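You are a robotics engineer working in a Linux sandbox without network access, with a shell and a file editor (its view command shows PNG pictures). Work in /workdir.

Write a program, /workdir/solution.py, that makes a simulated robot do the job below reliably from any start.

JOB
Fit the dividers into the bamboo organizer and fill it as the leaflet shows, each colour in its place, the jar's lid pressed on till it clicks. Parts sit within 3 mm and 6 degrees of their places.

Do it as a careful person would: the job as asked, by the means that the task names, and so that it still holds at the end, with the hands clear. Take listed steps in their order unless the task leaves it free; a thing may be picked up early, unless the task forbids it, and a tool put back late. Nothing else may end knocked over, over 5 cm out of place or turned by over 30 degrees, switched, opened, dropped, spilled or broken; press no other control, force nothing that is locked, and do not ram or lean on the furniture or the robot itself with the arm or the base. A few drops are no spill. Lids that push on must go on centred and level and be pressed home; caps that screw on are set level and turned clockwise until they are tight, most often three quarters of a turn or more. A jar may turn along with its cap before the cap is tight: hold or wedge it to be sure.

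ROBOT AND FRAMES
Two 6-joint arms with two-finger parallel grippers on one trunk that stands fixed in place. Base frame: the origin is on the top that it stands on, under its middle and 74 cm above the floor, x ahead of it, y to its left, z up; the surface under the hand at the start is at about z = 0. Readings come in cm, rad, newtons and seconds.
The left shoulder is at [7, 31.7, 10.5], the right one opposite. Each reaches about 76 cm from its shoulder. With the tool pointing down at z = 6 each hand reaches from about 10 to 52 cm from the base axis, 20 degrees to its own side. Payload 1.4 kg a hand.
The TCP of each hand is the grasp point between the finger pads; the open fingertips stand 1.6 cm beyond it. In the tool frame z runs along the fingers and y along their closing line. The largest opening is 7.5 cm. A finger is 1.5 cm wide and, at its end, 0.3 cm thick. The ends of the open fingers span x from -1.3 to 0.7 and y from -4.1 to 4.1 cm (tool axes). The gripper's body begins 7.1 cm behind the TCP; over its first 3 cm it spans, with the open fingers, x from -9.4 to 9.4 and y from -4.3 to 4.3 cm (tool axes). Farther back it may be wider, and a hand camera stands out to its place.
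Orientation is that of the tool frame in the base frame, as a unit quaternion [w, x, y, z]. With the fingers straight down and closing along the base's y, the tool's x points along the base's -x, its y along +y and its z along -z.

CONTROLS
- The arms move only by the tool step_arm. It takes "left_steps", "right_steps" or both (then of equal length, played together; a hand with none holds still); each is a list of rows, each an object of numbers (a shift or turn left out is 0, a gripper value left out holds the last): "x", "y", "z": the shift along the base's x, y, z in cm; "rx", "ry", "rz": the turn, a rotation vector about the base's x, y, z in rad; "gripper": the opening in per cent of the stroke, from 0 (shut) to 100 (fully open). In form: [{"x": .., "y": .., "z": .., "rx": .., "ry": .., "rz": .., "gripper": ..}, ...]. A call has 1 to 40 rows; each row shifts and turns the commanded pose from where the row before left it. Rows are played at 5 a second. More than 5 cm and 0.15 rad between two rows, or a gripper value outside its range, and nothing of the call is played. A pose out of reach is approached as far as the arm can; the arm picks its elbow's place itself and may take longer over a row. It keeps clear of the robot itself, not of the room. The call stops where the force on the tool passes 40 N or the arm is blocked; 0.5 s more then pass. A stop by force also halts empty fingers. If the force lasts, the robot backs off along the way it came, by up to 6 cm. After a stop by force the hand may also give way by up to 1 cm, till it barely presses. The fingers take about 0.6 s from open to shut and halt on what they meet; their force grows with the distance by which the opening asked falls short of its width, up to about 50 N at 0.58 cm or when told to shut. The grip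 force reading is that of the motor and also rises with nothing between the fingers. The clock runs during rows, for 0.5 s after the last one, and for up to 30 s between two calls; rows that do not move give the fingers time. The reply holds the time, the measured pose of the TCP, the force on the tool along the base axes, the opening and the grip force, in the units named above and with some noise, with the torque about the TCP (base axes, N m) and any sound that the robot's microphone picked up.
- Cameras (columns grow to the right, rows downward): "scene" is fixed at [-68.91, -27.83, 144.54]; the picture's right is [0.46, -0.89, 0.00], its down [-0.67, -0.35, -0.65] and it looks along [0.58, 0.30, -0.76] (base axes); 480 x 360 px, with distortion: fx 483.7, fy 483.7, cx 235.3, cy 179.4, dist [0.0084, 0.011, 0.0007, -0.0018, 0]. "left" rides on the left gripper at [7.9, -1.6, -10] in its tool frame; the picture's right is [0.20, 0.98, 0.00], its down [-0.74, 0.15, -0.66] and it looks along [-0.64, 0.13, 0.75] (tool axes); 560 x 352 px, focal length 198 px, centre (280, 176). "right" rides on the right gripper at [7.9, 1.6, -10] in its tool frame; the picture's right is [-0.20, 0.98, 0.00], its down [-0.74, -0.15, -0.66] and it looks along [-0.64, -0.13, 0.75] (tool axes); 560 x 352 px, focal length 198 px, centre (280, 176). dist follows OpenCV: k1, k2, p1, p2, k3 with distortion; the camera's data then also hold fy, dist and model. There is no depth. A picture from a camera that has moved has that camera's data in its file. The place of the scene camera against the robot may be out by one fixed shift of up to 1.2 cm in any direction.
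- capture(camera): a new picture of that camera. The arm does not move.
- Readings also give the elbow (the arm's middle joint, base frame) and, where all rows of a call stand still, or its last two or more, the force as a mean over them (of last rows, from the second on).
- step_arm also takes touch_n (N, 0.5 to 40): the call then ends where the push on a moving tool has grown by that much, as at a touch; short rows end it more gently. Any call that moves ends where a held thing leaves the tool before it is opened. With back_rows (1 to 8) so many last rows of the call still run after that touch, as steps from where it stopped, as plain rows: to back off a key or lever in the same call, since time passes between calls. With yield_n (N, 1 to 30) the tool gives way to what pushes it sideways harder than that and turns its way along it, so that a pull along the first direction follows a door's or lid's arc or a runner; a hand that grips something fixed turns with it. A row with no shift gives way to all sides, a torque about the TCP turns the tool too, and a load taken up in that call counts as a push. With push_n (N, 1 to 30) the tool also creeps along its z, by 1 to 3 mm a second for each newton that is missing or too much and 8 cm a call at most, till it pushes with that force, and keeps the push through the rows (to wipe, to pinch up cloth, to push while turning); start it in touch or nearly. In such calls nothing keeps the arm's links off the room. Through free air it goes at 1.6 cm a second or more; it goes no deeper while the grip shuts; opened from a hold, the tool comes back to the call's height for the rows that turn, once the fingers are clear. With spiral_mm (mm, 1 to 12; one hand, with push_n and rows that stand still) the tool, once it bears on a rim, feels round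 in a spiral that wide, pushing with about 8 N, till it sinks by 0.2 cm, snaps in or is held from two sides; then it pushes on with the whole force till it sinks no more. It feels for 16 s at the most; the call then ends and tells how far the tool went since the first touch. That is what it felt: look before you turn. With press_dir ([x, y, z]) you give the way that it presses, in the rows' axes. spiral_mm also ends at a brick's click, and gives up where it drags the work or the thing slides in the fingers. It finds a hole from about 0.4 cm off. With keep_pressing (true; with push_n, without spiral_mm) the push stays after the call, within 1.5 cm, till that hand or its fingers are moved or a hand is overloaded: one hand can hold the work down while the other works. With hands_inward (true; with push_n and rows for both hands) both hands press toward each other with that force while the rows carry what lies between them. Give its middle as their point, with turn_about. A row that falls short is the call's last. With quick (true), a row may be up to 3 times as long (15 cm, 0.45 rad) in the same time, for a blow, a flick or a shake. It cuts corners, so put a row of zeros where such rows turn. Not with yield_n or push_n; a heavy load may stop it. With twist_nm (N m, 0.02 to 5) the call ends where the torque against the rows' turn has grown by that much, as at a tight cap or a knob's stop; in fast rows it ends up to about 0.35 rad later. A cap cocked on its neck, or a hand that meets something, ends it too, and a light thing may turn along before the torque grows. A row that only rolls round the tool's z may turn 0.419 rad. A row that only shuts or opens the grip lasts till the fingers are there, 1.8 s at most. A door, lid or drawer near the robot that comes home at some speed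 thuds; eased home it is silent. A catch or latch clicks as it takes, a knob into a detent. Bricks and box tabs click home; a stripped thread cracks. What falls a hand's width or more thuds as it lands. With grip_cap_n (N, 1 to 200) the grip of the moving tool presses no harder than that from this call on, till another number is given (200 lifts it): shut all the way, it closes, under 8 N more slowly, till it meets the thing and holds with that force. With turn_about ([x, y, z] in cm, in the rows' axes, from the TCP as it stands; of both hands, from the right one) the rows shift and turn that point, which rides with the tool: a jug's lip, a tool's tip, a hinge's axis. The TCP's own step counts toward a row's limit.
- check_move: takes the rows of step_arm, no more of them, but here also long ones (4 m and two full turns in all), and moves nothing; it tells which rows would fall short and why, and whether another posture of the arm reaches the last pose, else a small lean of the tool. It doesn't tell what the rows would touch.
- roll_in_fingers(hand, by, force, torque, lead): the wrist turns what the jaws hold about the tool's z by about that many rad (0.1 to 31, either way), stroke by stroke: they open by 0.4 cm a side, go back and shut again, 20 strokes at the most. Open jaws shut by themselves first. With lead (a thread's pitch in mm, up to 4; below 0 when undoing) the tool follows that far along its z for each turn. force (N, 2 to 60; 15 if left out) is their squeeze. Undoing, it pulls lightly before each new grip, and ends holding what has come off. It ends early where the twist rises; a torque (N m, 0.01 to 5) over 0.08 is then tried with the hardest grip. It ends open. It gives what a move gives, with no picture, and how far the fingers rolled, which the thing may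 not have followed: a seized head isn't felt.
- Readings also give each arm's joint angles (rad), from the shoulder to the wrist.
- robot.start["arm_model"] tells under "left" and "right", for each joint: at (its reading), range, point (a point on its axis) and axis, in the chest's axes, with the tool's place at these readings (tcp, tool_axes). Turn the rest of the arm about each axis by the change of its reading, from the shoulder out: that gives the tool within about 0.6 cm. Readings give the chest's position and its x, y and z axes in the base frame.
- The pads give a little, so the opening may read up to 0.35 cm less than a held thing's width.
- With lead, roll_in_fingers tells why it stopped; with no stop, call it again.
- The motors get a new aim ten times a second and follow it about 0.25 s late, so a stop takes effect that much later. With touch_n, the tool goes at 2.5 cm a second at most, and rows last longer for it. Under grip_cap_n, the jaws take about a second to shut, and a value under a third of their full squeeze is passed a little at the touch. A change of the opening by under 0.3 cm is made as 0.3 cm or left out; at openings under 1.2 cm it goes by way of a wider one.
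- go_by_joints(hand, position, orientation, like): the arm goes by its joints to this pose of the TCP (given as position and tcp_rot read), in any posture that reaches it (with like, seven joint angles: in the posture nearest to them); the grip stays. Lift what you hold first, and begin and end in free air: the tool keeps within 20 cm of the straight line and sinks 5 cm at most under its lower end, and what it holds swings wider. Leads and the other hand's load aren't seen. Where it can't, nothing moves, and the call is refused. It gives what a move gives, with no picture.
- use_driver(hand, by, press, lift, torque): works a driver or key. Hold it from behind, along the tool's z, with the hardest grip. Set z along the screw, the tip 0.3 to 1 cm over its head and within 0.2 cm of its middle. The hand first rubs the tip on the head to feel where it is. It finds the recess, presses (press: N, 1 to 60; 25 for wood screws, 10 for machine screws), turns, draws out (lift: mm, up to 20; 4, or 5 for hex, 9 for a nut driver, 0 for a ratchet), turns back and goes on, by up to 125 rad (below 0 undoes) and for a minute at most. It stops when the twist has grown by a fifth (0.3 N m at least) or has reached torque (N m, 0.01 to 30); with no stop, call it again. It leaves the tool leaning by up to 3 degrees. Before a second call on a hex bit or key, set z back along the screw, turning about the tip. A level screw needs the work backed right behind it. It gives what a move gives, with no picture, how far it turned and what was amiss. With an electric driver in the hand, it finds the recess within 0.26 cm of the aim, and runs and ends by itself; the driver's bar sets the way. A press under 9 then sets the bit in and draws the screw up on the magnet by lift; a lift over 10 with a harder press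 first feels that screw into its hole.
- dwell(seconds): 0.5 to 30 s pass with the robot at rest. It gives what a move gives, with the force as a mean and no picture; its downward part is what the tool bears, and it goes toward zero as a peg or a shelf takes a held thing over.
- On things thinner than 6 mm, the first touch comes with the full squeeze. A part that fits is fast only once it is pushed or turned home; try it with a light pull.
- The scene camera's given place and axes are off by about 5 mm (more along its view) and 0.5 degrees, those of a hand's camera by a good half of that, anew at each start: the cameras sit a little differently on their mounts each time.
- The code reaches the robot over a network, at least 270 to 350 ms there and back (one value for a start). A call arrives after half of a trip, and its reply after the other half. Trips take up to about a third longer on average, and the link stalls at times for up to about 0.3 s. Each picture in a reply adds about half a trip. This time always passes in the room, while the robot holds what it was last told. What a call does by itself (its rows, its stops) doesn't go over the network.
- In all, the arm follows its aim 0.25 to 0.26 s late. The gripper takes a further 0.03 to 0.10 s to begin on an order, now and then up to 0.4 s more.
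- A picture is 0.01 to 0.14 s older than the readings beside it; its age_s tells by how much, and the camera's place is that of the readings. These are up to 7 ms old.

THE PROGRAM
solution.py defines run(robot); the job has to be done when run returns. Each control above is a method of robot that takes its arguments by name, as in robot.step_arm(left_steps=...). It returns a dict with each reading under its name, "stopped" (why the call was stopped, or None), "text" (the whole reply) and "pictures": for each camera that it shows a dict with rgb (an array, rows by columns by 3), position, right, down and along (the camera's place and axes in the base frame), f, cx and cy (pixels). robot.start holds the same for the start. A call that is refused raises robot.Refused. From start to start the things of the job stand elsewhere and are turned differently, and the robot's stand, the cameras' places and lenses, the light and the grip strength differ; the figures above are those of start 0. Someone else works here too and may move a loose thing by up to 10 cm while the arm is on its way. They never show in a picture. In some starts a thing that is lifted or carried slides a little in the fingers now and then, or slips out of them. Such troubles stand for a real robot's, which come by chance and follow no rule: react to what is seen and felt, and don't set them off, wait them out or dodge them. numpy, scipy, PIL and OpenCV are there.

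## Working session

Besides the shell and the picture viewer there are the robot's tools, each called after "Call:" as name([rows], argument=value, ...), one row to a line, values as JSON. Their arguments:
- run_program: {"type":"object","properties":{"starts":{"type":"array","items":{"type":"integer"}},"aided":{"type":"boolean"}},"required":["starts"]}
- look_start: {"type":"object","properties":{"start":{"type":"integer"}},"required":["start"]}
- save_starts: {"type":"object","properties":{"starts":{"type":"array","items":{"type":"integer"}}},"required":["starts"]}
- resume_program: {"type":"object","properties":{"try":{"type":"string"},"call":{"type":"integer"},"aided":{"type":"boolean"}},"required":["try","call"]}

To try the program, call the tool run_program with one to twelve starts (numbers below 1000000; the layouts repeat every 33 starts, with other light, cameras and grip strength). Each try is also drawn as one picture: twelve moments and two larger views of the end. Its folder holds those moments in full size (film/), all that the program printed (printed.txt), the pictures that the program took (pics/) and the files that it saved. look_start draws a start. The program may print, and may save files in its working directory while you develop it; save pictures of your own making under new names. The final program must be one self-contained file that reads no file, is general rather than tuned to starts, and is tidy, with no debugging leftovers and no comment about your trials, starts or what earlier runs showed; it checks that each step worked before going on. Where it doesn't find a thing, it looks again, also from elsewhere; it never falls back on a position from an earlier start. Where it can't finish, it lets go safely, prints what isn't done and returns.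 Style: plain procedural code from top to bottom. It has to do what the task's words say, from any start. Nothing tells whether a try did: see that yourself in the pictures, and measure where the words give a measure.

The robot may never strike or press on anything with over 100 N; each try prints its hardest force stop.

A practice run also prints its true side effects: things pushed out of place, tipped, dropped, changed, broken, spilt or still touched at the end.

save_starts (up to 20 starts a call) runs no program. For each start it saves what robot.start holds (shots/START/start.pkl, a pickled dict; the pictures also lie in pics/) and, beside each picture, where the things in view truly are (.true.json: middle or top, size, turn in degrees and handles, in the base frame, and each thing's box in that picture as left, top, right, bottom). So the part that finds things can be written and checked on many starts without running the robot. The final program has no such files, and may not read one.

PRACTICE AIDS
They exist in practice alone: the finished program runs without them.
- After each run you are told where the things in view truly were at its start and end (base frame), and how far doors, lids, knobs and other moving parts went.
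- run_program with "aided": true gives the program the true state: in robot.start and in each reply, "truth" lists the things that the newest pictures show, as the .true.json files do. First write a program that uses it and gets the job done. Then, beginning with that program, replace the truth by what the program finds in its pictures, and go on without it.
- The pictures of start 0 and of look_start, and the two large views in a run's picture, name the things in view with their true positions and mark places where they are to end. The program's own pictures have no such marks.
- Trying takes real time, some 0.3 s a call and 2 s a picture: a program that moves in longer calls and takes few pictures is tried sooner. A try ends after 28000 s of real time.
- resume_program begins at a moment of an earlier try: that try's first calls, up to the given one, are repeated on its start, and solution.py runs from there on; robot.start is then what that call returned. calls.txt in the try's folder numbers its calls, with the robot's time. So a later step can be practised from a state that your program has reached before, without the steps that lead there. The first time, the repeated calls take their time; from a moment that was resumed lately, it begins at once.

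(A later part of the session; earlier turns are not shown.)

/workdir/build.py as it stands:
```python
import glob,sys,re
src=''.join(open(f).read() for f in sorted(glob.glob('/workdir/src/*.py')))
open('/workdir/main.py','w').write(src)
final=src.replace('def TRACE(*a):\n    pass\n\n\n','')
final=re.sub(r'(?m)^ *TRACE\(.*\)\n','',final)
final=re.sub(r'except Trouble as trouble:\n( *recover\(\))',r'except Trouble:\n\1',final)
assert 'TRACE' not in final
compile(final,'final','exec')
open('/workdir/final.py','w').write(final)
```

```bash
cd /workdir; ls; python3 build.py; wc -l final.py main.py; grep -n -i -E "trace|debug|trial|start [0-9]|run [0-9]|open\(|pickle|TODO" final.py | head -30
```

```text
__pycache__
build.py
final.py
main.py
pics
runs
shots
solution.py
src
start0
tools
v
  2567 final.py
  2599 main.py
  5166 total
833:    doubt = np.sqrt(uncertainty('camera')[3:, 3:].trace()) * norm(middle - eye) / 2
1562:TRIAL_OFFSETS = pose([0, -0.1, 0.1, 0.2, -0.2], [0, 0.1, -0.12, 0.2, -0.2])
1573:    offset = to_twist(offsets[np.trace(offsets, axis1=1, axis2=2).argmax()])
1781:    for count, offset in enumerate(TRIAL_OFFSETS):
2247:    for offset in TRIAL_OFFSETS:
```

```bash
cd /workdir; sed -n 1,420p final.py
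```

```text
"""Fit the dividers into the bamboo organizer and fill it as the leaflet shows.

The left arm does the work. Its hand camera measures the things, the held part and the
arm's own error by fitting shape models to the pictures, and one Kalman filter keeps all
of these estimates. Lengths are in cm, angles in rad, and poses are 4 x 4 matrices.
"""
import re
from contextlib import suppress
from types import SimpleNamespace

import cv2
import numpy as np
from scipy.sparse import csr_matrix
from scipy.sparse.csgraph import dijkstra
from scipy.spatial import ConvexHull
from scipy.spatial.transform import Rotation

DEG = np.pi / 180
S = SimpleNamespace()


class Trouble(Exception):
    """A step did not work."""


class NoWay(Trouble):
    """The arm cannot get to a pose."""


class NoGrip(Trouble):
    """No grip suits a part."""


class NotFound(Trouble):
    """A thing is nowhere to be seen."""


# ---------------------------------------------------------------- poses

def pose(x=0.0, y=0.0, z=0.0, yaw=0.0, pitch=0.0, roll=0.0):
    """Pose from a place and turns about z, y and x. Arrays give a stack of poses."""
    x, y, z, yaw, pitch, roll = np.broadcast_arrays(x, y, z, yaw, pitch, roll)
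    ca, sa, cb, sb, cc, sc = (f(a) for a in (yaw, pitch, roll) for f in (np.cos, np.sin))
    zero = np.zeros(x.shape)
    rows = [ca * cb, ca * sb * sc - sa * cc, ca * sb * cc + sa * sc, x,
            sa * cb, sa * sb * sc + ca * cc, sa * sb * cc - ca * sc, y,
            -sb, cb * sc, cb * cc, z, zero, zero, zero, zero + 1]
    return np.stack(rows, -1).reshape(x.shape + (4, 4))


def tool_pose(x, y, z, heading, tilt):
    """Tool pointing down, its fingertips swung out along the heading by the tilt."""
    return pose(x, y, z, heading, np.pi - tilt)


def inverse(T):
    return np.linalg.inv(T)


def carry(T, points):
    """Points given in the frame T, expressed in the frame that T is given in."""
    return points @ np.swapaxes(T[..., :3, :3], -1, -2) + T[..., None, :3, 3]


def from_twist(twist):
    T = np.eye(4)
    T[:3, :3] = cv2.Rodrigues(np.array(twist[3:], float))[0]
    T[:3, 3] = twist[:3]
    return T


def to_twist(T):
    return np.r_[T[:3, 3], Rotation.from_matrix(T[:3, :3]).as_rotvec()]


def adjoint(T):
    """Matrix that takes a twist from the frame T to the frame that T is given in."""
    R = T[:3, :3]
    return np.block([[R, np.cross(T[:3, 3], R.T).T], [np.zeros((3, 3)), R]])


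def difference(start, goal):
    """Shift and turn, both along the base axes, that lead from one pose to another."""
    turn = Rotation.from_matrix(goal[:3, :3] @ start[:3, :3].T).as_rotvec()
    return np.r_[goal[:3, 3] - start[:3, 3], turn]


def shifted(T, step):
    """The pose after a shift and a turn along the base axes."""
    moved = from_twist(step) @ T
    moved[:3, 3] = T[:3, 3] + step[:3]
    return moved


def raised(T, height):
    return pose(z=height) @ T


def apart(start, goals):
    """How far a pose is from others, a turn counting as the way of a point 12 cm out."""
    return norm(goals[..., :3, 3] - start[:3, 3]) + 8.5 * norm(norm(goals[..., :3, :3] - start[:3, :3]))


def yaw_of(T):
    return np.arctan2(T[..., 1, 0], T[..., 0, 0])


def wrap(angle):
    return (angle + np.pi) % (2 * np.pi) - np.pi


def norm(vectors):
    return np.linalg.norm(vectors, axis=-1)


def unit(vectors):
    return vectors / (norm(vectors)[..., None] + 1e-12)


def combinations(*choices):
    """Every combination of the choices, as one flat array for each of them."""
    return [grid.ravel() for grid in np.meshgrid(*choices, indexing='ij')]


# ---------------------------------------------------------------- the left arm

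ARM_BASE = np.array([6.0, 30.0])
SHOULDER_OUT, SHOULDER_UP = 2.0, 10.5
UPPER_ARM, FOREARM, WRIST_LINK, ELBOW_BEND = 26.4, 25.22, 7.37, 0.2404
WRIST_IN_TOOL = np.array([-4.4, 0.0, -16.66, 1.0])
JOINT_RANGE = np.array([[-2.58, 3.01], [-1.53, 2.05], [0.42, 3.05],
                        [-1.535, 1.535], [0.04, 3.1], [-2.059, 2.059]])


def links_of(joints):
    """Frames on the six joints and of the tool, for one or many sets of joint angles."""
    q = np.moveaxis(joints, -1, 0)
    base = pose(*ARM_BASE, SHOULDER_UP, -q[0])
    shoulder = base @ pose(SHOULDER_OUT, pitch=q[1])
    elbow = shoulder @ pose(z=UPPER_ARM, pitch=q[2] - ELBOW_BEND)
    bend = elbow @ pose(z=FOREARM, pitch=q[3] + ELBOW_BEND)
    wrist = bend @ pose(z=WRIST_LINK, roll=np.pi / 2 - q[4])
    roll = wrist @ pose(yaw=-q[5])
    return base, shoulder, elbow, bend, wrist, roll, roll @ pose(*-WRIST_IN_TOOL[:3])


def joints_for(tools):
    """Joint angles for tool poses. For a pose out of reach the elbow is straight."""
    wrist = tools @ WRIST_IN_TOOL
    out = wrist[..., :2] - ARM_BASE
    azimuth = np.arctan2(out[..., 1], out[..., 0])
    M = pose(yaw=-azimuth) @ tools
    pitch = np.arctan2(M[..., 0, 2], M[..., 2, 2]) % (2 * np.pi)
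    r = norm(out) - SHOULDER_OUT - WRIST_LINK * np.sin(pitch)
    z = wrist[..., 2] - SHOULDER_UP - WRIST_LINK * np.cos(pitch)
    cosine = (r * r + z * z - UPPER_ARM ** 2 - FOREARM ** 2) / (2 * UPPER_ARM * FOREARM)
    fold = np.arccos(np.clip(cosine, -1, 1))
    lift = np.arctan2(r, z) - np.arctan2(FOREARM * np.sin(fold), UPPER_ARM + FOREARM * np.cos(fold))
    return np.stack([-azimuth, lift, fold + ELBOW_BEND, pitch - lift - fold - ELBOW_BEND,
                     np.pi / 2 + np.arcsin(np.clip(M[..., 1, 2], -1, 1)),
                     -np.arctan2(M[..., 1, 0], M[..., 1, 1])], -1)


def room_of(joints):
    """How far the joints stay inside their ranges. For the elbow, 1 cm of reach counts as 0.1."""
    room = np.minimum(joints - JOINT_RANGE[:, 0], JOINT_RANGE[:, 1] - joints)
    spare_reach = 6.45 * np.square((joints[..., 2] - ELBOW_BEND).clip(0)) - 0.21
    return np.minimum(room.min(-1), spare_reach / 10)


def joint_screws(joints):
    """The twist in the base frame that a turn of each joint gives the tool."""
    screws = [adjoint(link)[:, axis] for link, axis in zip(links_of(joints), (5, 4, 4, 4, 3, 5))]
    return np.array(screws).T * [-1, 1, 1, 1, -1, -1]


# ---------------------------------------------------------------- shapes

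def solid(corners, colour):
    """A convex solid with its faces, and its edges as two ends and two face normals."""
    corners = np.array(corners, float)
    hull = ConvexHull(corners)
    normals = hull.equations[:, :3]
    edges = [[*corners[np.delete(triangle, k)], normals[face], normals[other]]
             for face, triangle in enumerate(hull.simplices)
             for k, other in enumerate(hull.neighbors[face])
             if other > face and normals[face] @ normals[other] < 0.9999]
    return dict(corners=corners, planes=np.unique(hull.equations.round(6), axis=0),
                edges=np.array(edges), colour=colour)


def box(xs, ys, zs, colour):
    return solid([(x, y, z) for x in xs for y in ys for z in zs], colour)


def drum(profile, colour, x=0.0, y=0.0):
    """A round solid from pairs of radius and height."""
    angles = np.arange(24) * 15 * DEG
    return solid([(x + 1.005 * r * np.cos(a), y + 1.005 * r * np.sin(a), z)
                  for r, z in profile for a in angles], colour)


def between(low, high, cuts, width):
    """The stretches from low to high that cuts of this width leave."""
    ends = [low, *(cut + side * width / 2 for cut in sorted(cuts) for side in (-1, 1)), high]
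    return list(zip(ends[::2], ends[1::2]))


def shape(parts):
    """Convex solids joined into one shape. Its skin is a set of points along its edges."""
    most = max(len(part['planes']) for part in parts)
    corners = np.vstack([part['corners'] for part in parts])
    low, high = corners.min(0), corners.max(0)
    edges = np.vstack([part['edges'] for part in parts])
    skin = np.vstack([np.linspace(a, b, int(3 * norm(b - a)) + 2) for a, b in edges[:, :2]])
    skin = skin[np.unique((skin / 0.8).round(), axis=0, return_index=True)[1]]
    return SimpleNamespace(
        planes=np.array([np.resize(part['planes'], (most, 4)) for part in parts]),
        colours=np.array([COLOUR_NAMES.index(part['colour']) for part in parts]),
        edges=edges, skin=skin, corners=corners, middle=(low + high) / 2, half=(high - low) / 2)


def organizer_shape():
    parts = [box((-10.4, 10.4), (-7.6, 7.6), (0, FLOOR), 'bamboo')]
    for side in (-1, 1):
        parts.append(box((-11, 11), (7.6 * side, 8.2 * side), (0, RIM), 'bamboo'))
        parts.append(box((10.4 * side, 11 * side), (-7.6, 7.6), (0, RIM), 'bamboo'))
        for xs in between(-10.4, 10.4, GROOVES_X if side > 0 else GROOVES_X[:2], GROOVE):
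            parts.append(box(xs, (7.2 * side, 7.6 * side), (FLOOR, RIM), 'bamboo'))
        for ys in between(-7.2, 7.2, GROOVES_Y, GROOVE):
            parts.append(box((10 * side, 10.4 * side), ys, (FLOOR, RIM), 'bamboo'))
    return shape(parts)


def divider_shape(length, notches, notched_on_top):
    whole, cut = ((0, 2), (2, 4)) if notched_on_top else ((2, 4), (0, 2))
    parts = [box((-length / 2, length / 2), (-0.2, 0.2), whole, 'brown')]
    parts += [box(xs, (-0.2, 0.2), cut, 'brown')
              for xs in between(-length / 2, length / 2, notches, NOTCH)]
    return shape(parts)


def rack_shape():
    return shape([box((-4.5, 4.5), (-8.2, 8.2), (0, SLOT_FLOOR), 'pale')] +
                 [box((-4.5, 4.5), ys, (SLOT_FLOOR, 1.7), 'pale')
                  for ys in between(-8.2, 8.2, SLOTS.values(), 0.6)])


def stand_shape():
    return shape([box((-5.4, 5.4), (-1.8, 1.8), (0, HOLE_FLOOR), 'white')] +
                 [box((-5.4, 5.4), (side * HOLE / 2, side * 1.8), (HOLE_FLOOR, 5.4), 'white')
                  for side in (-1, 1)] +
                 [box(xs, (-HOLE / 2, HOLE / 2), (HOLE_FLOOR, 5.4), 'white')
                  for xs in between(-5.4, 5.4, (-HOLE_PITCH, 0, HOLE_PITCH), HOLE)])


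def polish_shape(colour):
    return shape([drum([(1.55, 0), (1.62, 3.2), (0.88, 4.47)], colour),
                  drum([(0.92, 4.47), (0.77, 8)], colour)])


def lipstick_shape(colour):
    return shape([drum([(0.94, 0), (0.94, 2.4)], 'black'),
                  drum([(0.98, 2.4), (0.98, 7.13)], colour)])


def jar_shape():
    """The jar. The swabs in its mouth show as a pale patch without clear edges."""
    swabs = {**drum([(1.7, 6.9), (1.7, 7.01)], 'white'), 'edges': np.zeros((0, 4, 3))}
    return shape([drum([(2.5, 0), (2.5, 6.3)], 'green'), drum([(2.2, 6.3), (2.2, 7)], 'green'), swabs])


def finger_shape(side):
    """A finger, with its pad in the plane y = 0."""
    rings = [[(x, side * y, z) for x in (back, 0.72) for y in ys] for z, back, ys in
             [(1.42, -0.48, (0, 0.25)), (-1.23, -2.55, (0, 0.71)), (-6.6, -8.26, (0.69, 2.94))]]
    return shape([solid(rings[0] + rings[1], 'black'), solid(rings[1] + rings[2], 'black')])


# Mean and spread of each colour's redness, blueness and brightness against the table.
COLOURS = {
    'table': [(0.0, 0.0, -0.1), (0.03, 0.03, 0.28)],
    'white': [(0.02, -0.01, 0.4), (0.03, 0.04, 0.22)],
    'black': [(0.0, 0.01, -1.4), (0.06, 0.06, 0.33)],
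    'bamboo': [(0.26, -0.49, 0.0), (0.05, 0.08, 0.4)],
    'pale': [(0.16, -0.26, -0.1), (0.04, 0.06, 0.35)],
    'brown': [(0.39, -0.42, -0.6), (0.07, 0.1, 0.3)],
    'red': [(1.03, 0.06, -0.08), (0.22, 0.07, 0.33)],
    'teal': [(-0.78, 0.03, -0.25), (0.2, 0.05, 0.33)],
    'yellow': [(0.15, -1.05, 0.25), (0.06, 0.25, 0.33)],
    'blue': [(-0.25, 0.56, -0.12), (0.1, 0.12, 0.35)],
    'pink': [(0.56, 0.2, 0.2), (0.06, 0.06, 0.3)],
    'orange': [(0.7, -0.82, 0.2), (0.07, 0.17, 0.3)],
    'purple': [(0.38, 0.67, -0.18), (0.08, 0.13, 0.33)],
    'green': [(-0.26, -0.21, -0.15), (0.07, 0.06, 0.4)],
}
COLOUR_NAMES = list(COLOURS)
TABLE, WHITE, BLACK = 0, 1, 2
FLOOR, RIM, GROOVE, NOTCH, SLOT_FLOOR = 0.5, 4.6, 0.48, 0.5, 0.5
GROOVES_X, GROOVES_Y = (-5.8, -1.4, 4.4), (-3.0, 1.4)
HOLE, HOLE_PITCH, HOLE_FLOOR = 2.25, 3.4, 2.8
SLOTS = {'first long divider': 3.4, 'second long divider': 6.8, 'first cross divider': -3.4,
         'second cross divider': 0.0, 'short divider': -6.8}
FINGERS = ['finger -', 'finger +']
PADS = pose(-0.1, 0, 0.7)
ROBOT_PARTS = ['trunk', 'arm base', 'right hand']
DIVIDERS = list(SLOTS)
LONG_DIVIDERS, CROSS_DIVIDERS = DIVIDERS[:2], DIVIDERS[2:]
POLISHES = [colour + ' polish' for colour in ('red', 'teal', 'yellow', 'blue')]
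LIPSTICKS = [colour + ' lipstick' for colour in ('pink', 'orange', 'purple')]
LOOSE_IN_CELLS = [*POLISHES, 'stand', 'jar']

SHAPES = {
    'organizer': organizer_shape(),
    'rack': rack_shape(),
    **{name: divider_shape(20.6, GROOVES_X, True) for name in LONG_DIVIDERS},
    **{name: divider_shape(15.0, GROOVES_Y, False) for name in CROSS_DIVIDERS[:2]},
    'short divider': divider_shape(10.2, [-1.0], False),
    **{name: polish_shape(name.split()[0]) for name in POLISHES},
    **{name: lipstick_shape(name.split()[0]) for name in LIPSTICKS},
    'stand': stand_shape(),
    'jar': jar_shape(),
    'lid': shape([drum([(2.58, 0), (2.58, 1.38)], 'white')]),
    'leaflet': shape([solid([(x, y, z) for y in (-21, 21)
                             for x, z in ((0, 0), (14, 26.5), (19.3, 0))], 'white')]),
    'trunk': shape([drum([(6.5, 0), (6.5, 10)], 'black'), drum([(3.5, 10), (3.5, 60)], 'black')]),
    'arm base': shape([drum([(4.5, 0), (4.5, 13)], 'black')]),
    'right hand': shape([drum([(5, -2), (10, 6), (10, 30)], 'black')]),
    # The space from which the robot keeps its hand by itself.
    'body zone': shape([drum([(8, 0), (8, 7)], 'black', 4.8, 26.5), drum([(5, 0), (5, 17.5)], 'black', 6.9, 29.5),
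                        drum([(9, 0), (2, 46)], 'black', -3.7, -1.8)]),
    'finger -': finger_shape(-1),
    'finger +': finger_shape(1),
}


# ---------------------------------------------------------------- estimates

EXACT = np.zeros(6)
HAND_SPREAD = np.repeat([0.13, 0.3 * DEG], 3)
JOINT_ERROR_SPREAD = np.array([0.7, 0.9, 1.0, 4.0, 1.5, 2.0]) * DEG


def start_estimates(start):
    """Set up the joints' errors and a frame for each part of the arm and each shape."""
    names = ['base', 'hand', 'camera', *SHAPES]
    S.frames = {name: SimpleNamespace(parent=None, local=np.eye(4), at=slice(6 * k + 6, 6 * k + 12))
                for k, name in enumerate(names)}
    S.joint_error = np.zeros(6)
    S.covariance = np.diag(np.r_[JOINT_ERROR_SPREAD ** 2, np.zeros(6 * len(names))])
    S.known, S.lost, S.fallen, S.held = [], set(), set(), None
    S.tried, S.random, S.taken_from, S.snapped = [], np.random.default_rng(0), np.eye(4), False
    S.mount = inverse(read_pose(start)) @ camera_pose(start['pictures']['left'])
    set_frame('base', None, np.eye(4), [2.0] * 3 + [0.8 * DEG] * 3)
    set_frame('hand', 'arm', np.eye(4), HAND_SPREAD)
    set_frame('camera', 'hand', S.mount, [0.25] * 3 + [0.35 * DEG] * 3)
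    for finger in FINGERS:
        set_frame(finger, 'hand', np.eye(4), EXACT)
    set_frame('arm base', None, pose(*ARM_BASE), EXACT)
    set_frame('right hand', None, pose(*start['right_position']), EXACT)
    for divider, y in SLOTS.items():
        set_frame(divider, 'rack', pose(0, y, SLOT_FLOOR), [0.1, 0.04, 0.01, 0.01, 0.001, 0.003])
    # In the middle of the work space the fingertips are read right to some millimetres.
    S.reading = tool_pose(40, 24, 8, 0, 0)
    note_reading(S.reading)
    hold_to('hand', None, S.reading, [0.6] * 3 + [1.0] * 3)
    note_reply(start)
    S.aim = S.reading


def read_pose(reply):
    T = pose(*reply['left_position'])
    T[:3, :3] = Rotation.from_quat(np.roll(reply['left_tcp_rot'], -1)).as_matrix()
    return T


def camera_pose(picture):
    T = pose(*picture['position'])
    axes = np.array([picture['right'], picture['down'], picture['along']]).T
    T[:3, :3] = Rotation.from_matrix(axes).as_matrix()
    return T


def note_reply(reply):
    S.reply = reply
    S.opening = reply['left_opening']
    for finger, side in zip(FINGERS, (-1, 1)):
        S.frames[finger].local = pose(y=side * S.opening / 2)
    note_reading(read_pose(reply))


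def note_reading(reading):
    """Take in a new pose reading. The farther the hand went, the less its error is known."""
    kept = np.exp(-apart(S.reading, reading) / 30)
    hand = S.frames['hand']
    hand.local = from_twist(kept * to_twist(hand.local))
    S.covariance[hand.at] *= kept
    S.covariance[:, hand.at] *= kept
    loosen('hand', np.sqrt(1 - kept ** 2) * HAND_SPREAD)
    S.reading, S.joints = reading, joints_for(reading)
    work_out_arm()


def work_out_arm():
    S.arm = links_of(S.joints + S.joint_error)[-1]
    S.screws = joint_screws(S.joints + S.joint_error)


def place_of(name):
    """The estimated pose of a frame in the base frame."""
    if name is None:
        return np.eye(4)
    if name == 'arm':
        return S.frames['base'].local @ S.arm
    return place_of(S.frames[name].parent) @ S.frames[name].local


def relative(name, other):
    return inverse(place_of(other)) @ place_of(name)
```

```bash
cd /workdir; sed -n 420,900p final.py
```

```text
def sensitivity(name, other=None):
    """How the pose of a frame against another, in its own axes, depends on the state."""
    rows = np.zeros((6, len(S.covariance)))
    for link, sign in ((name, 1), (other, -1)):
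        while link is not None:
            if link == 'arm':
                rows[:, :6] += sign * adjoint(place_of('base')) @ S.screws
                link = 'base'
            rows[:, S.frames[link].at] += sign * adjoint(place_of(link))
            link = S.frames[link].parent
    return adjoint(inverse(place_of(name))) @ rows


def uncertainty(name, other=None):
    rows = sensitivity(name, other)
    return rows @ S.covariance @ rows.T


def set_frame(name, parent, local, spread):
    """Start a frame anew at this pose, independent of all that was known of it."""
    frame = S.frames[name]
    frame.parent, frame.local = parent, np.array(local)
    S.covariance[frame.at] = 0
    S.covariance[:, frame.at] = 0
    loosen(name, spread)


def loosen(name, spread, axes=np.eye(4)):
    """Allow for a frame having moved by this much, along axes that are given in it."""
    at, change = S.frames[name].at, adjoint(axes) * spread
    S.covariance[at, at] += change @ change.T


def loosen_on_table(name, shift, turn):
    """Allow for a thing having slid and turned on its support."""
    upright = inverse(place_of(name))
    upright[:3, 3] = 0
    loosen(name, [shift, shift, 0.005, 5e-4, 5e-4, turn], upright)


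def attach(name, parent):
    """From now on the frame rides with this parent."""
    frame = S.frames[name]
    change = np.eye(len(S.covariance))
    change[frame.at] = sensitivity(name, parent)
    frame.local, frame.parent = relative(name, parent), parent
    S.covariance = change @ S.covariance @ change.T


def update(name, other, information, twist):
    """Take in that a frame lies off by this twist against another."""
    rows = sensitivity(name, other)
    spread = S.covariance @ rows.T
    gain = spread @ np.linalg.solve(np.eye(6) + information @ rows @ spread, information)
    S.covariance = S.covariance - gain @ spread.T
    S.covariance = (S.covariance + S.covariance.T) / 2
    change = gain @ twist
    S.joint_error = S.joint_error + change[:6]
    work_out_arm()
    for frame in S.frames.values():
        frame.local = frame.local @ from_twist(change[frame.at])


def hold_to(name, other, target, spread):
    """Take in that a frame lies at this pose against another, within the spread."""
    update(name, other, np.diag(1 / np.square(spread)), to_twist(inverse(relative(name, other)) @ target))


def riding_with(name):
    """A known thing and all that rides with it."""
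    return [name] + [rider for other in S.known if S.frames[other].parent == name
                     for rider in riding_with(other)]


# ---------------------------------------------------------------- pictures

EDGE_WEIGHT = 0.2
GRIPPER_BODY = np.array([(x, y, z) for x, z in ((1.4, -6.2), (3, -10)) for y in (-5.2, 5.2)])


def project(view, points):
    """Pixels of points given in the camera's frame."""
    return view.focal * points[..., :2] / np.maximum(points[..., 2:], 0.5) + view.centre


def rays_through(view, pixels):
    rays = np.concatenate([(pixels - view.centre) / view.focal, np.ones_like(pixels[..., :1])], -1)
    return rays @ place_of('camera')[:3, :3].T


def sample(image, pixels):
    """The image at these pixels, interpolated. Outside of it the values are 0."""
    flat = pixels.reshape(-1, pixels.shape[-2], 2).astype(np.float32)
    return cv2.remap(image, flat, None, cv2.INTER_LINEAR).reshape(pixels.shape[:-1] + image.shape[2:])


def colour_features(rgb):
    """Redness, blueness and brightness against the colour of the table."""
    light = np.log((rgb + 6) / (S.table_colour + 6))
    red, green, blue = np.moveaxis(light, -1, 0)
    return np.stack([red - green, blue - green, light.max(-1)], -1).astype(np.float32)


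def colour_likelihoods(features):
    """For each colour, how well each pixel agrees with it."""
    likely = []
    for mean, spread in np.float32(list(COLOURS.values())):
        distance = np.square((features - mean) / spread) @ np.ones(3, np.float32)
        likely.append(1 / (spread.prod() * np.square(np.square(1 + distance / 6))))
    return np.array(likely)


def make_view(picture):
    rgb = picture['rgb'].astype(np.float32)
    features = colour_features(cv2.GaussianBlur(rgb, (0, 0), 0.6))
    view = SimpleNamespace(rgb=rgb, features=features, likely=colour_likelihoods(features), shares={},
                           focal=picture['f'],
                           centre=np.array([picture['cx'], picture['cy']]) - 0.5,
                           reading=camera_pose(picture) @ inverse(S.mount))
    tone = np.sqrt(cv2.GaussianBlur(rgb, (0, 0), 0.7) / S.table_colour.astype(np.float32))
    view.slopes = [cv2.Scharr(tone, -1, *order) / 32 for order in ((1, 0), (0, 1))]
    return view


def clear_of_hand(view, fingers):
    """The part of the picture that neither the gripper's body nor these fingers hide."""
    clear = np.zeros(view.rgb.shape[:2], np.float32)
    clear[2:-2, 2:-2] = 1
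    outlines = [carry(relative('hand', 'camera'), GRIPPER_BODY)]
    for finger in fingers:
        outlines += np.split(carry(relative(finger, 'camera'), SHAPES[finger].corners), 2)
    for outline in outlines:
        hull = cv2.convexHull(project(view, outline).round().astype(np.int32))
        cv2.fillConvexPoly(clear, hull, 0)
        cv2.polylines(clear, [hull], True, 0, 5)
    return clear


def cast(rays, names):
    """What the camera's rays meet first: its depth, its colour and its face's normal."""
    origin = place_of('camera')[:3, 3]
    depth = np.where(rays[:, 2] < -0.01, -origin[2] / np.minimum(rays[:, 2], -0.01), 1e4) + 0.01
    colour = np.zeros(len(rays), int)
    normal = np.tile([0.0, 0.0, 1.0], (len(rays), 1))
    for name in names:
        model, T = SHAPES[name], place_of(name)
        start, along = (origin - T[:3, 3]) @ T[:3, :3], rays @ T[:3, :3] + 1e-12
        ends = (model.middle + np.array([[-1], [1]]) * model.half - start)[:, None] / along
        near = np.flatnonzero(ends.min(0).max(-1) <= ends.max(0).min(-1))
        if not len(near):
            continue
        slope = np.einsum('nk,pfk->npf', along[near], model.planes[..., :3], optimize=True) + 1e-14
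        reach = -(model.planes[..., :3] @ start + model.planes[..., 3]) / slope
        entries = np.where(slope < 0, reach, -np.inf)
        entry = entries.max(-1)
        entry[(entry > np.where(slope > 0, reach, np.inf).min(-1)) | (entry < 0)] = np.inf
        part = entry.argmin(1)
        first = np.flatnonzero(entry.min(1) < depth[near])
        hit, part = near[first], part[first]
        depth[hit], colour[hit] = entry[first, part], model.colours[part]
        normal[hit] = model.planes[part, entries[first, part].argmax(-1), :3] @ T[:3, :3].T
    return depth, colour, normal


def visible_edges(view, names, spacing=3.0):
    """Points on the edges of these things that should show, in the first thing's frame.

    Each comes with its pixel, the picture's normal that points out of the thing, the
    colours on its two sides and the way its pixel moves with the first thing's twist.
    """
    to_camera = relative(names[0], 'camera')
    points, tangents = [], []
    for name in names:
        edges, eye = SHAPES[name].edges, relative('camera', name)[:3, 3]
        facing = (edges[:, 2:] * (eye - edges[:, :1])).sum(-1) > 0
        sharp = (edges[:, 2] * edges[:, 3]).sum(-1) < 0.85
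        edges = edges[(facing[:, 0] != facing[:, 1]) | (facing[:, 0] & sharp)]
        span, sight = edges[:, 1] - edges[:, 0], edges[:, :2].mean(1) - eye
        length = view.focal * norm(np.cross(span, unit(sight))) / np.maximum(norm(sight), 6)
        ends = np.cumsum(length / spacing)
        marks = np.arange(0.5, ends[-1]) if len(ends) else np.zeros(0)
        k = np.searchsorted(ends, marks)
        share = 1 - (ends[k] - marks) * spacing / length[k]
        T = relative(name, names[0])
        points.append(carry(T, edges[k, 0] + share[:, None] * span[k]))
        tangents.append(unit(span[k]) @ T[:3, :3].T)
    points, tangents = np.vstack(points), np.vstack(tangents)
    seen = carry(to_camera, points)
    pixels = project(view, seen)
    keep = (seen[:, 2] > 2) & (sample(view.clear, np.vstack([pixels, [0, 0]]))[:-1] > 0.99)
    points, tangents, seen, pixels = points[keep], tangents[keep], seen[keep], pixels[keep]

    along = unit(project(view, seen + 0.01 * tangents @ to_camera[:3, :3].T) - pixels)
    normals = along[:, ::-1] * [1, -1]
    sides = np.vstack([pixels - 0.02 * normals, pixels + 0.02 * normals])
    depth, colour, face = (np.array(np.split(found, 2))
                           for found in cast(rays_through(view, sides), {*S.known, *names}))
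    miss = np.abs(depth - seen[:, 2])
    flip = np.where(miss.max(0) < 0.08, colour[1] > colour[0], miss[1] < miss[0])
    normals[flip] *= -1
    colour[:, flip] = colour[::-1, flip]
    crease = ((face[0] * face[1]).sum(-1) < 0.85) | (miss.max(0) > 0.3)
    shows = (miss.min(0) < 0.08) & (depth.min(0) > seen[:, 2] - 0.08) & (
        (colour[0] != colour[1]) | crease & (colour[0] != BLACK))

    slope = np.zeros((len(points), 2, 3))
    slope[:, 0, 0] = slope[:, 1, 1] = 1
    slope[:, :, 2] = -seen[:, :2] / seen[:, 2:]
    slope = view.focal / seen[:, 2, None, None] * slope @ to_camera[:3, :3]
    motion = np.concatenate([slope, np.cross(points[:, None], slope)], -1)
    return SimpleNamespace(points=points[shows], pixels=pixels[shows], normals=normals[shows],
                           inner=colour[0, shows], outer=colour[1, shows], motion=motion[shows])


def edges_after(view, names, twist):
    """The visible edges if these things were moved together by the first one's twist."""
    move = place_of(names[0]) @ from_twist(twist) @ inverse(place_of(names[0]))
    before = {name: S.frames[name].local for name in names if S.frames[name].parent not in names}
    for name, local in before.items():
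        S.frames[name].local = local @ inverse(place_of(name)) @ move @ place_of(name)
    edges = visible_edges(view, names)
    for name, local in before.items():
        S.frames[name].local = local
    return edges


def colour_share(view, inner, outer):
    """How likely each pixel is to show one colour rather than the other or the background."""
    if (inner, outer) not in view.shares:
        rivals = {outer, BLACK} if inner == WHITE else {outer, TABLE, WHITE, BLACK} - {inner}
        total = view.likely[inner] + sum(view.likely[rival] for rival in rivals) + 0.3
        view.shares[inner, outer] = view.likely[inner] / total
    return view.shares[inner, outer]


def colour_step(view, edges, pixels, reach):
    """How clearly each edge's own colour ends at these pixels, from -1 to 1."""
    step = np.zeros(pixels.shape[:-1], np.float32)
    for inner, outer in set(zip(edges.inner, edges.outer)):
        own = (edges.inner == inner) & (edges.outer == outer)
        share, offset = colour_share(view, inner, outer), reach * edges.normals[own]
        step[:, own] = sample(share, pixels[:, own] - offset) - sample(share, pixels[:, own] + offset)
    return step


def search_outline(view, edges, prior):
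    """The twist, among those that the prior allows, that best fits the colours' outline."""
    outline = np.flatnonzero(edges.inner != edges.outer)
    outline = outline[::1 + len(outline) // 200]
    edges = SimpleNamespace(**{key: value[outline] for key, value in vars(edges).items()})
    metric = np.einsum('nik,nil->kl', edges.motion, edges.motion) / len(outline)
    random = np.random.default_rng(0)
    best = np.zeros((1, 6))
    for size in (40, 10, 6, 3):
        spread = np.linalg.cholesky(inverse(inverse(2 * prior) + metric / size ** 2))
        draws = np.vstack([best, np.resize(best, (600, 6)) + random.normal(size=(600, 6)) @ spread.T])
        pixels = edges.pixels + np.einsum('nik,mk->mni', edges.motion, draws, optimize=True)
        clear = sample(view.clear, pixels)
        step = sum(colour_step(view, edges, pixels, reach) for reach in (2, 4, 7)) / 3
        score = (step * clear + 0.15 * (1 - clear)).mean(1)
        best = draws[np.argsort(0.004 * (draws @ inverse(prior) * draws).sum(1) - score)[:6]]
    return best[0]


def edge_peaks(view, edges, reach):
    """The clearest steps in the picture along each edge's normal: where, and how clear."""
    steps = np.arange(-reach - 0.5, reach + 0.6, 0.5)
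    pixels = edges.pixels + steps[:, None, None] * edges.normals
    along = edges.normals[:, ::-1] * [1, -1]
    slope = sum(sample(view.slopes[k], pixels + side * along) * edges.normals[:, k, None]
                for k in (0, 1) for side in (-1, 0, 1)) / 3
    strength = norm(slope) * (sample(view.clear, pixels) > 0.99)
    fitting = np.where(edges.inner == edges.outer, 0.6,
                       0.3 + np.clip(colour_step(view, edges, pixels, 2), -0.25, 0.7))
    before, at, after = strength[:-2], strength[1:-1], strength[2:]
    clearness = fitting[1:-1] * at ** 2 / (at ** 2 + 0.025 ** 2) * ((at >= before) & (at > after))
    offsets = steps[1:-1, None] + 0.25 * (after - before) / np.maximum(2 * at - before - after, 1e-9)
    order = np.argsort(-clearness, 0)[:4]
    return np.take_along_axis(offsets, order, 0), np.take_along_axis(clearness, order, 0)


def pull_to_peaks(rows, offsets, clearness, prior, twists, scales):
    """Let each twist settle on the peaks. Gives the best one with its normal equations."""
    for scale in scales:
        left = offsets - (twists @ rows.T)[:, None]
        near = clearness * np.exp(-0.5 * np.minimum(np.square(left / scale), 50))
        total = near.sum(1) + 0.08
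        information = np.einsum('mn,nk,nl->mkl', EDGE_WEIGHT * near.sum(1) / total / scale ** 2,
                                rows, rows, optimize=True)
        pull = EDGE_WEIGHT * (near * offsets).sum(1) / total / scale ** 2 @ rows
        score = EDGE_WEIGHT * np.log(total).sum(1) - 0.5 * (twists @ inverse(prior) * twists).sum(1)
        twists = np.linalg.solve(information + inverse(prior), pull[..., None])[..., 0]
    k = score.argmax()
    return twists[k], information[k], pull[k], near[k].max(0), score[k] + 1.5 * EDGE_WEIGHT * len(rows)


def fit(view, names):
    """Fit these things, as one rigid body, to the picture. The estimates stay as they are.

    Gives the twist of the first thing, its information matrix, how unlikely it was, the
    evidence for it, the shares of the outline and of the creases that were found, their
    sum and the outline's length in pixels. Gives None if too little shows.
    """
    prior = uncertainty(names[0], 'camera') + 1e-10 * np.eye(6)
    twist, random = np.zeros(6), np.random.default_rng(0)
    edges = visible_edges(view, names)
    if len(edges.points) < 10:
        return None
    doubt = np.sqrt(np.einsum('nik,kl,nil->n', edges.motion, prior, edges.motion).mean())
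    if doubt > 4 and (edges.inner != edges.outer).sum() >= 8:
        twist = search_outline(view, edges, prior)
    for reach, starts in [(12, 60)] * int(doubt > 2) + [(6, 30), (2.5, 1)]:
        if twist.any():
            edges = edges_after(view, names, twist)
        if len(edges.points) < 10:
            return None
        offsets, clearness = edge_peaks(view, edges, reach)
        rows = np.einsum('ni,nik->nk', edges.normals, edges.motion)
        spread = inverse(inverse(2 * prior) + rows.T @ rows / len(rows) / (reach / 5) ** 2)
        twists = twist + random.normal(size=(starts, 6)) @ np.linalg.cholesky(spread).T
        twists[0] = twist
        scales = np.geomspace(max(reach / 4, 1), 0.7, 7)
        twist, information, pull, found, score = pull_to_peaks(rows, offsets + rows @ twist, clearness,
                                                               prior, twists, scales)
    outline = edges.inner != edges.outer
    share, creases = ((found[kind] > 0.1).sum() / max(kind.sum(), 1) for kind in (outline, ~outline))
    # In dim light only part of the rack's thin dividers shows, so strong evidence counts extra there.
    trust = share + 0.12 * (names[0] == 'rack' and score > 25)
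    return SimpleNamespace(twist=np.linalg.solve(information + 1e-4 * inverse(prior), pull),
                           information=information, length=3 * outline.sum(), score=score,
                           surprise=twist @ np.linalg.solve(prior, twist),
                           share=share, creases=creases, quality=share + creases, trust=trust)


# ---------------------------------------------------------------- finding and following things

LOOSE_THINGS = ['organizer', 'rack', 'stand', 'jar', 'lid', *POLISHES, *LIPSTICKS]
WOOD = {COLOUR_NAMES.index(colour) for colour in ('bamboo', 'pale', 'brown')}


def colour_of_table(pictures):
    """The commonest colour near the arm's base, where the pictures show mostly table."""
    pixels = np.vstack([picture['rgb'][:130:4, ::4].reshape(-1, 3) for picture in pictures]) + 6.0
    colour = np.median(pixels, 0)
    for tolerance in (0.3, 0.15, 0.08, 0.05):
        red, green, blue = np.log(pixels / colour).T
        alike = (np.maximum(abs(red - green), abs(blue - green)) < tolerance) & (abs(green) < 0.5)
        colour = np.median(pixels[alike], 0)
    return colour - 6


def recall(view):
    """Put the estimated hand where it was when the picture was taken."""
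    note_reading(view.reading)
    view.clear = clear_of_hand(view, FINGERS)


def corners_of(names):
    """The corners of these things, in the first one's frame."""
    return np.vstack([carry(relative(name, names[0]), SHAPES[name].corners) for name in names])


def paint_outline(canvas, pixels, value):
    cv2.fillConvexPoly(canvas, cv2.convexHull(np.int32(pixels.clip(-3e3, 3e3) * 16)), value, shift=4)


def unexplained(view, names):
    """The part of the picture that neither the hand nor these things cover."""
    free = np.uint8(view.clear)
    for name in names:
        paint_outline(free, project(view, carry(relative(name, 'camera'), SHAPES[name].corners)), 0)
    return cv2.erode(free, np.ones((3, 3)))


def blobs_of(view, names, explained):
    """The largest patches with the colours of these things that no other thing explains."""
    colours = {colour for name in names for colour in SHAPES[name].colours if colour > BLACK}
    colours |= WOOD if colours & WOOD else set()
    free = unexplained(view, [other for other in explained if colours & set(SHAPES[other].colours)
                              or other == 'leaflet' and colours & WOOD])
    mask = free * (view.likely[list(colours)].sum(0) > 0.5 * view.likely.sum(0) + 0.3)
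    mask = cv2.morphologyEx(cv2.morphologyEx(mask, cv2.MORPH_OPEN, np.ones((3, 3))),
                            cv2.MORPH_CLOSE, np.ones((3, 3)))
    _, labels, stats, _ = cv2.connectedComponentsWithStats(mask)
    largest = [k + 1 for k in np.argsort(-stats[1:, cv2.CC_STAT_AREA])[:4]
               if stats[k + 1, cv2.CC_STAT_AREA] > 50]
    return [cv2.findNonZero(np.uint8(labels == k))[:, 0].astype(float) for k in largest], free


def best_draw(score, seeds, spread, stages):
    """Search at random for the values with the highest score, in ever narrower stages."""
    random = np.random.default_rng(0)
    for width, count in stages:
        steps = random.normal(size=(count, len(spread))) * spread * width
        draws = np.vstack([seeds, np.resize(seeds, steps.shape) + steps])
        scores = score(draws)
        seeds = draws[np.argsort(-scores)[:count // 25]]
    return seeds[0], scores.max()


def match_blob(view, blob, free, corners):
    """The pose on the table whose outline best covers the blob, and how well it does."""
    scale = min(1.0, 50 / np.ptp(blob, axis=0).max())
    free = cv2.resize(free, None, fx=scale, fy=scale, interpolation=cv2.INTER_NEAREST)
    patch = np.zeros_like(free)
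    paint_outline(patch, blob * scale, 1)
    patch &= free
    corners = corners[ConvexHull(corners).vertices]
    eye, ray = place_of('camera')[:3, 3], rays_through(view, blob.mean(0))
    middle = eye + ray * (corners[:, 2].mean() - eye[2]) / min(ray[2], -0.05)
    size = norm(corners[:, :2]).max()
    doubt = np.sqrt(uncertainty('camera')[3:, 3:].trace()) * norm(middle - eye) / 2

    def overlap(pixels):
        canvas = np.zeros_like(free)
        paint_outline(canvas, pixels * scale, 1)
        return cv2.countNonZero(canvas & patch) / cv2.countNonZero(canvas & free | patch)

    def score(draws):
        outlines = project(view, carry(inverse(place_of('camera')) @ pose(*draws.T), corners))
        return np.array([overlap(pixels) for pixels in outlines]) - 0.01 * np.square(draws[:, 2] / doubt)

    best, match = best_draw(score, [[*middle[:2], 0, 0]], [size + 1, size + 1, doubt, 3],
                            [(0.4, 400), (0.2, 200), (0.08, 150), (0.03, 80)])
    return pose(*best * [1, 1, 0, 1]), match


def match_tops(view, name):
    """Poses on the table where the picture, redrawn from above, shows this white thing's top."""
    model, cell = SHAPES[name], 0.25
    top = 2 * model.half[2]
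    grid = np.dstack(np.meshgrid(np.arange(-15, 70, cell), np.arange(-35, 65, cell), top))
    pixels = project(view, carry(inverse(place_of('camera')), grid))
    whiteness = view.features[..., 2] - 2 * abs(view.features[..., :2]).sum(-1)
    plan = sample(whiteness.clip(-0.8, 0.8) * view.clear, pixels)
    plan += np.random.default_rng(0).normal(0, 0.05, plan.shape).astype(np.float32)
    size = int(model.half.max() / cell) + 5
    patch = np.dstack(np.meshgrid(*[np.arange(-size, size + 1) * cell] * 2, top - 0.05))
    matches = []
    for yaw in np.arange(0, 180, 10 if name == 'stand' else 180) * DEG:
        points = carry(pose(yaw=-yaw), patch)
        heights = np.einsum('yxk,pfk->yxpf', points, model.planes[..., :3]) + model.planes[..., 3]
        gap = heights.max(-1).min(-1)
        counts = (abs(points[..., :2]) < model.half[:2]).all(-1) if name == 'stand' else gap < 0.9
        match = cv2.matchTemplate(plan, np.float32(gap < 0), cv2.TM_CCOEFF_NORMED, mask=np.uint8(counts))
        for _ in range(3):
            _, score, _, (column, row) = cv2.minMaxLoc(match)
            matches.append((pose(*grid[row + size, column + size, :2], 0, yaw), score))
            cv2.circle(match, (column, row), size, 0, -1)
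    return [match for match in matches if match[1] > 0.62]


def find_leaflet(views):
    """Find the leaflet as the sheet that covers most of the printed cream paper in the pictures."""
    across, up = combinations(np.linspace(-20.5, 20.5, 16), np.linspace(0.02, 0.98, 13))
    points = np.c_[14 * up, across, 26.5 * up]
    S.known = [name for name in S.known if name != 'leaflet']
    others = np.vstack([carry(place_of(name), SHAPES[name].middle + SHAPES[name].half * [(1, 1, 0), (1, -1, 0),
                                                                                         (-1, 1, 0), (-1, -1, 0)])
                        for name in S.known])
    cameras, votes = [], []
    for view in views:
        recall(view)
        cameras.append(inverse(place_of('camera')))
        redness, blueness, brightness = cv2.split(view.features)
        free, overexposed = unexplained(view, S.known), view.rgb[..., 0] > 248
        paper = np.minimum((redness - 0.015) / 0.03 + 9 * overexposed, brightness / 0.15).clip(-0.7, 1)
        paper = cv2.morphologyEx(np.float32(paper), cv2.MORPH_CLOSE, np.ones((9, 9)))
        near_print = cv2.dilate(np.uint8(free * (redness - blueness > 0.3)), np.ones((81, 81)))
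        votes.append(cv2.blur(np.minimum(paper, near_print) * free, (9, 9)))

    def score(draws, nearest=22):
        places, total = pose(*draws[:, :2].T, 0, draws[:, 2]), 0
        for view, camera, vote in zip(views, cameras, votes):
            poses = camera @ places
            seen = carry(poses, points)
            facing = (poses[:, :3, 3] * (poses[:, :3, :3] @ [0.88, 0, -0.47])).sum(-1).clip(0)
            total += facing * (sample(vote, project(view, seen)) / seen[..., 2].clip(nearest) ** 3).sum(1)
        inside = ([7, 21] - abs(carry(inverse(places), others)[..., :2] - [7, 0])).min(-1).max(-1)
```

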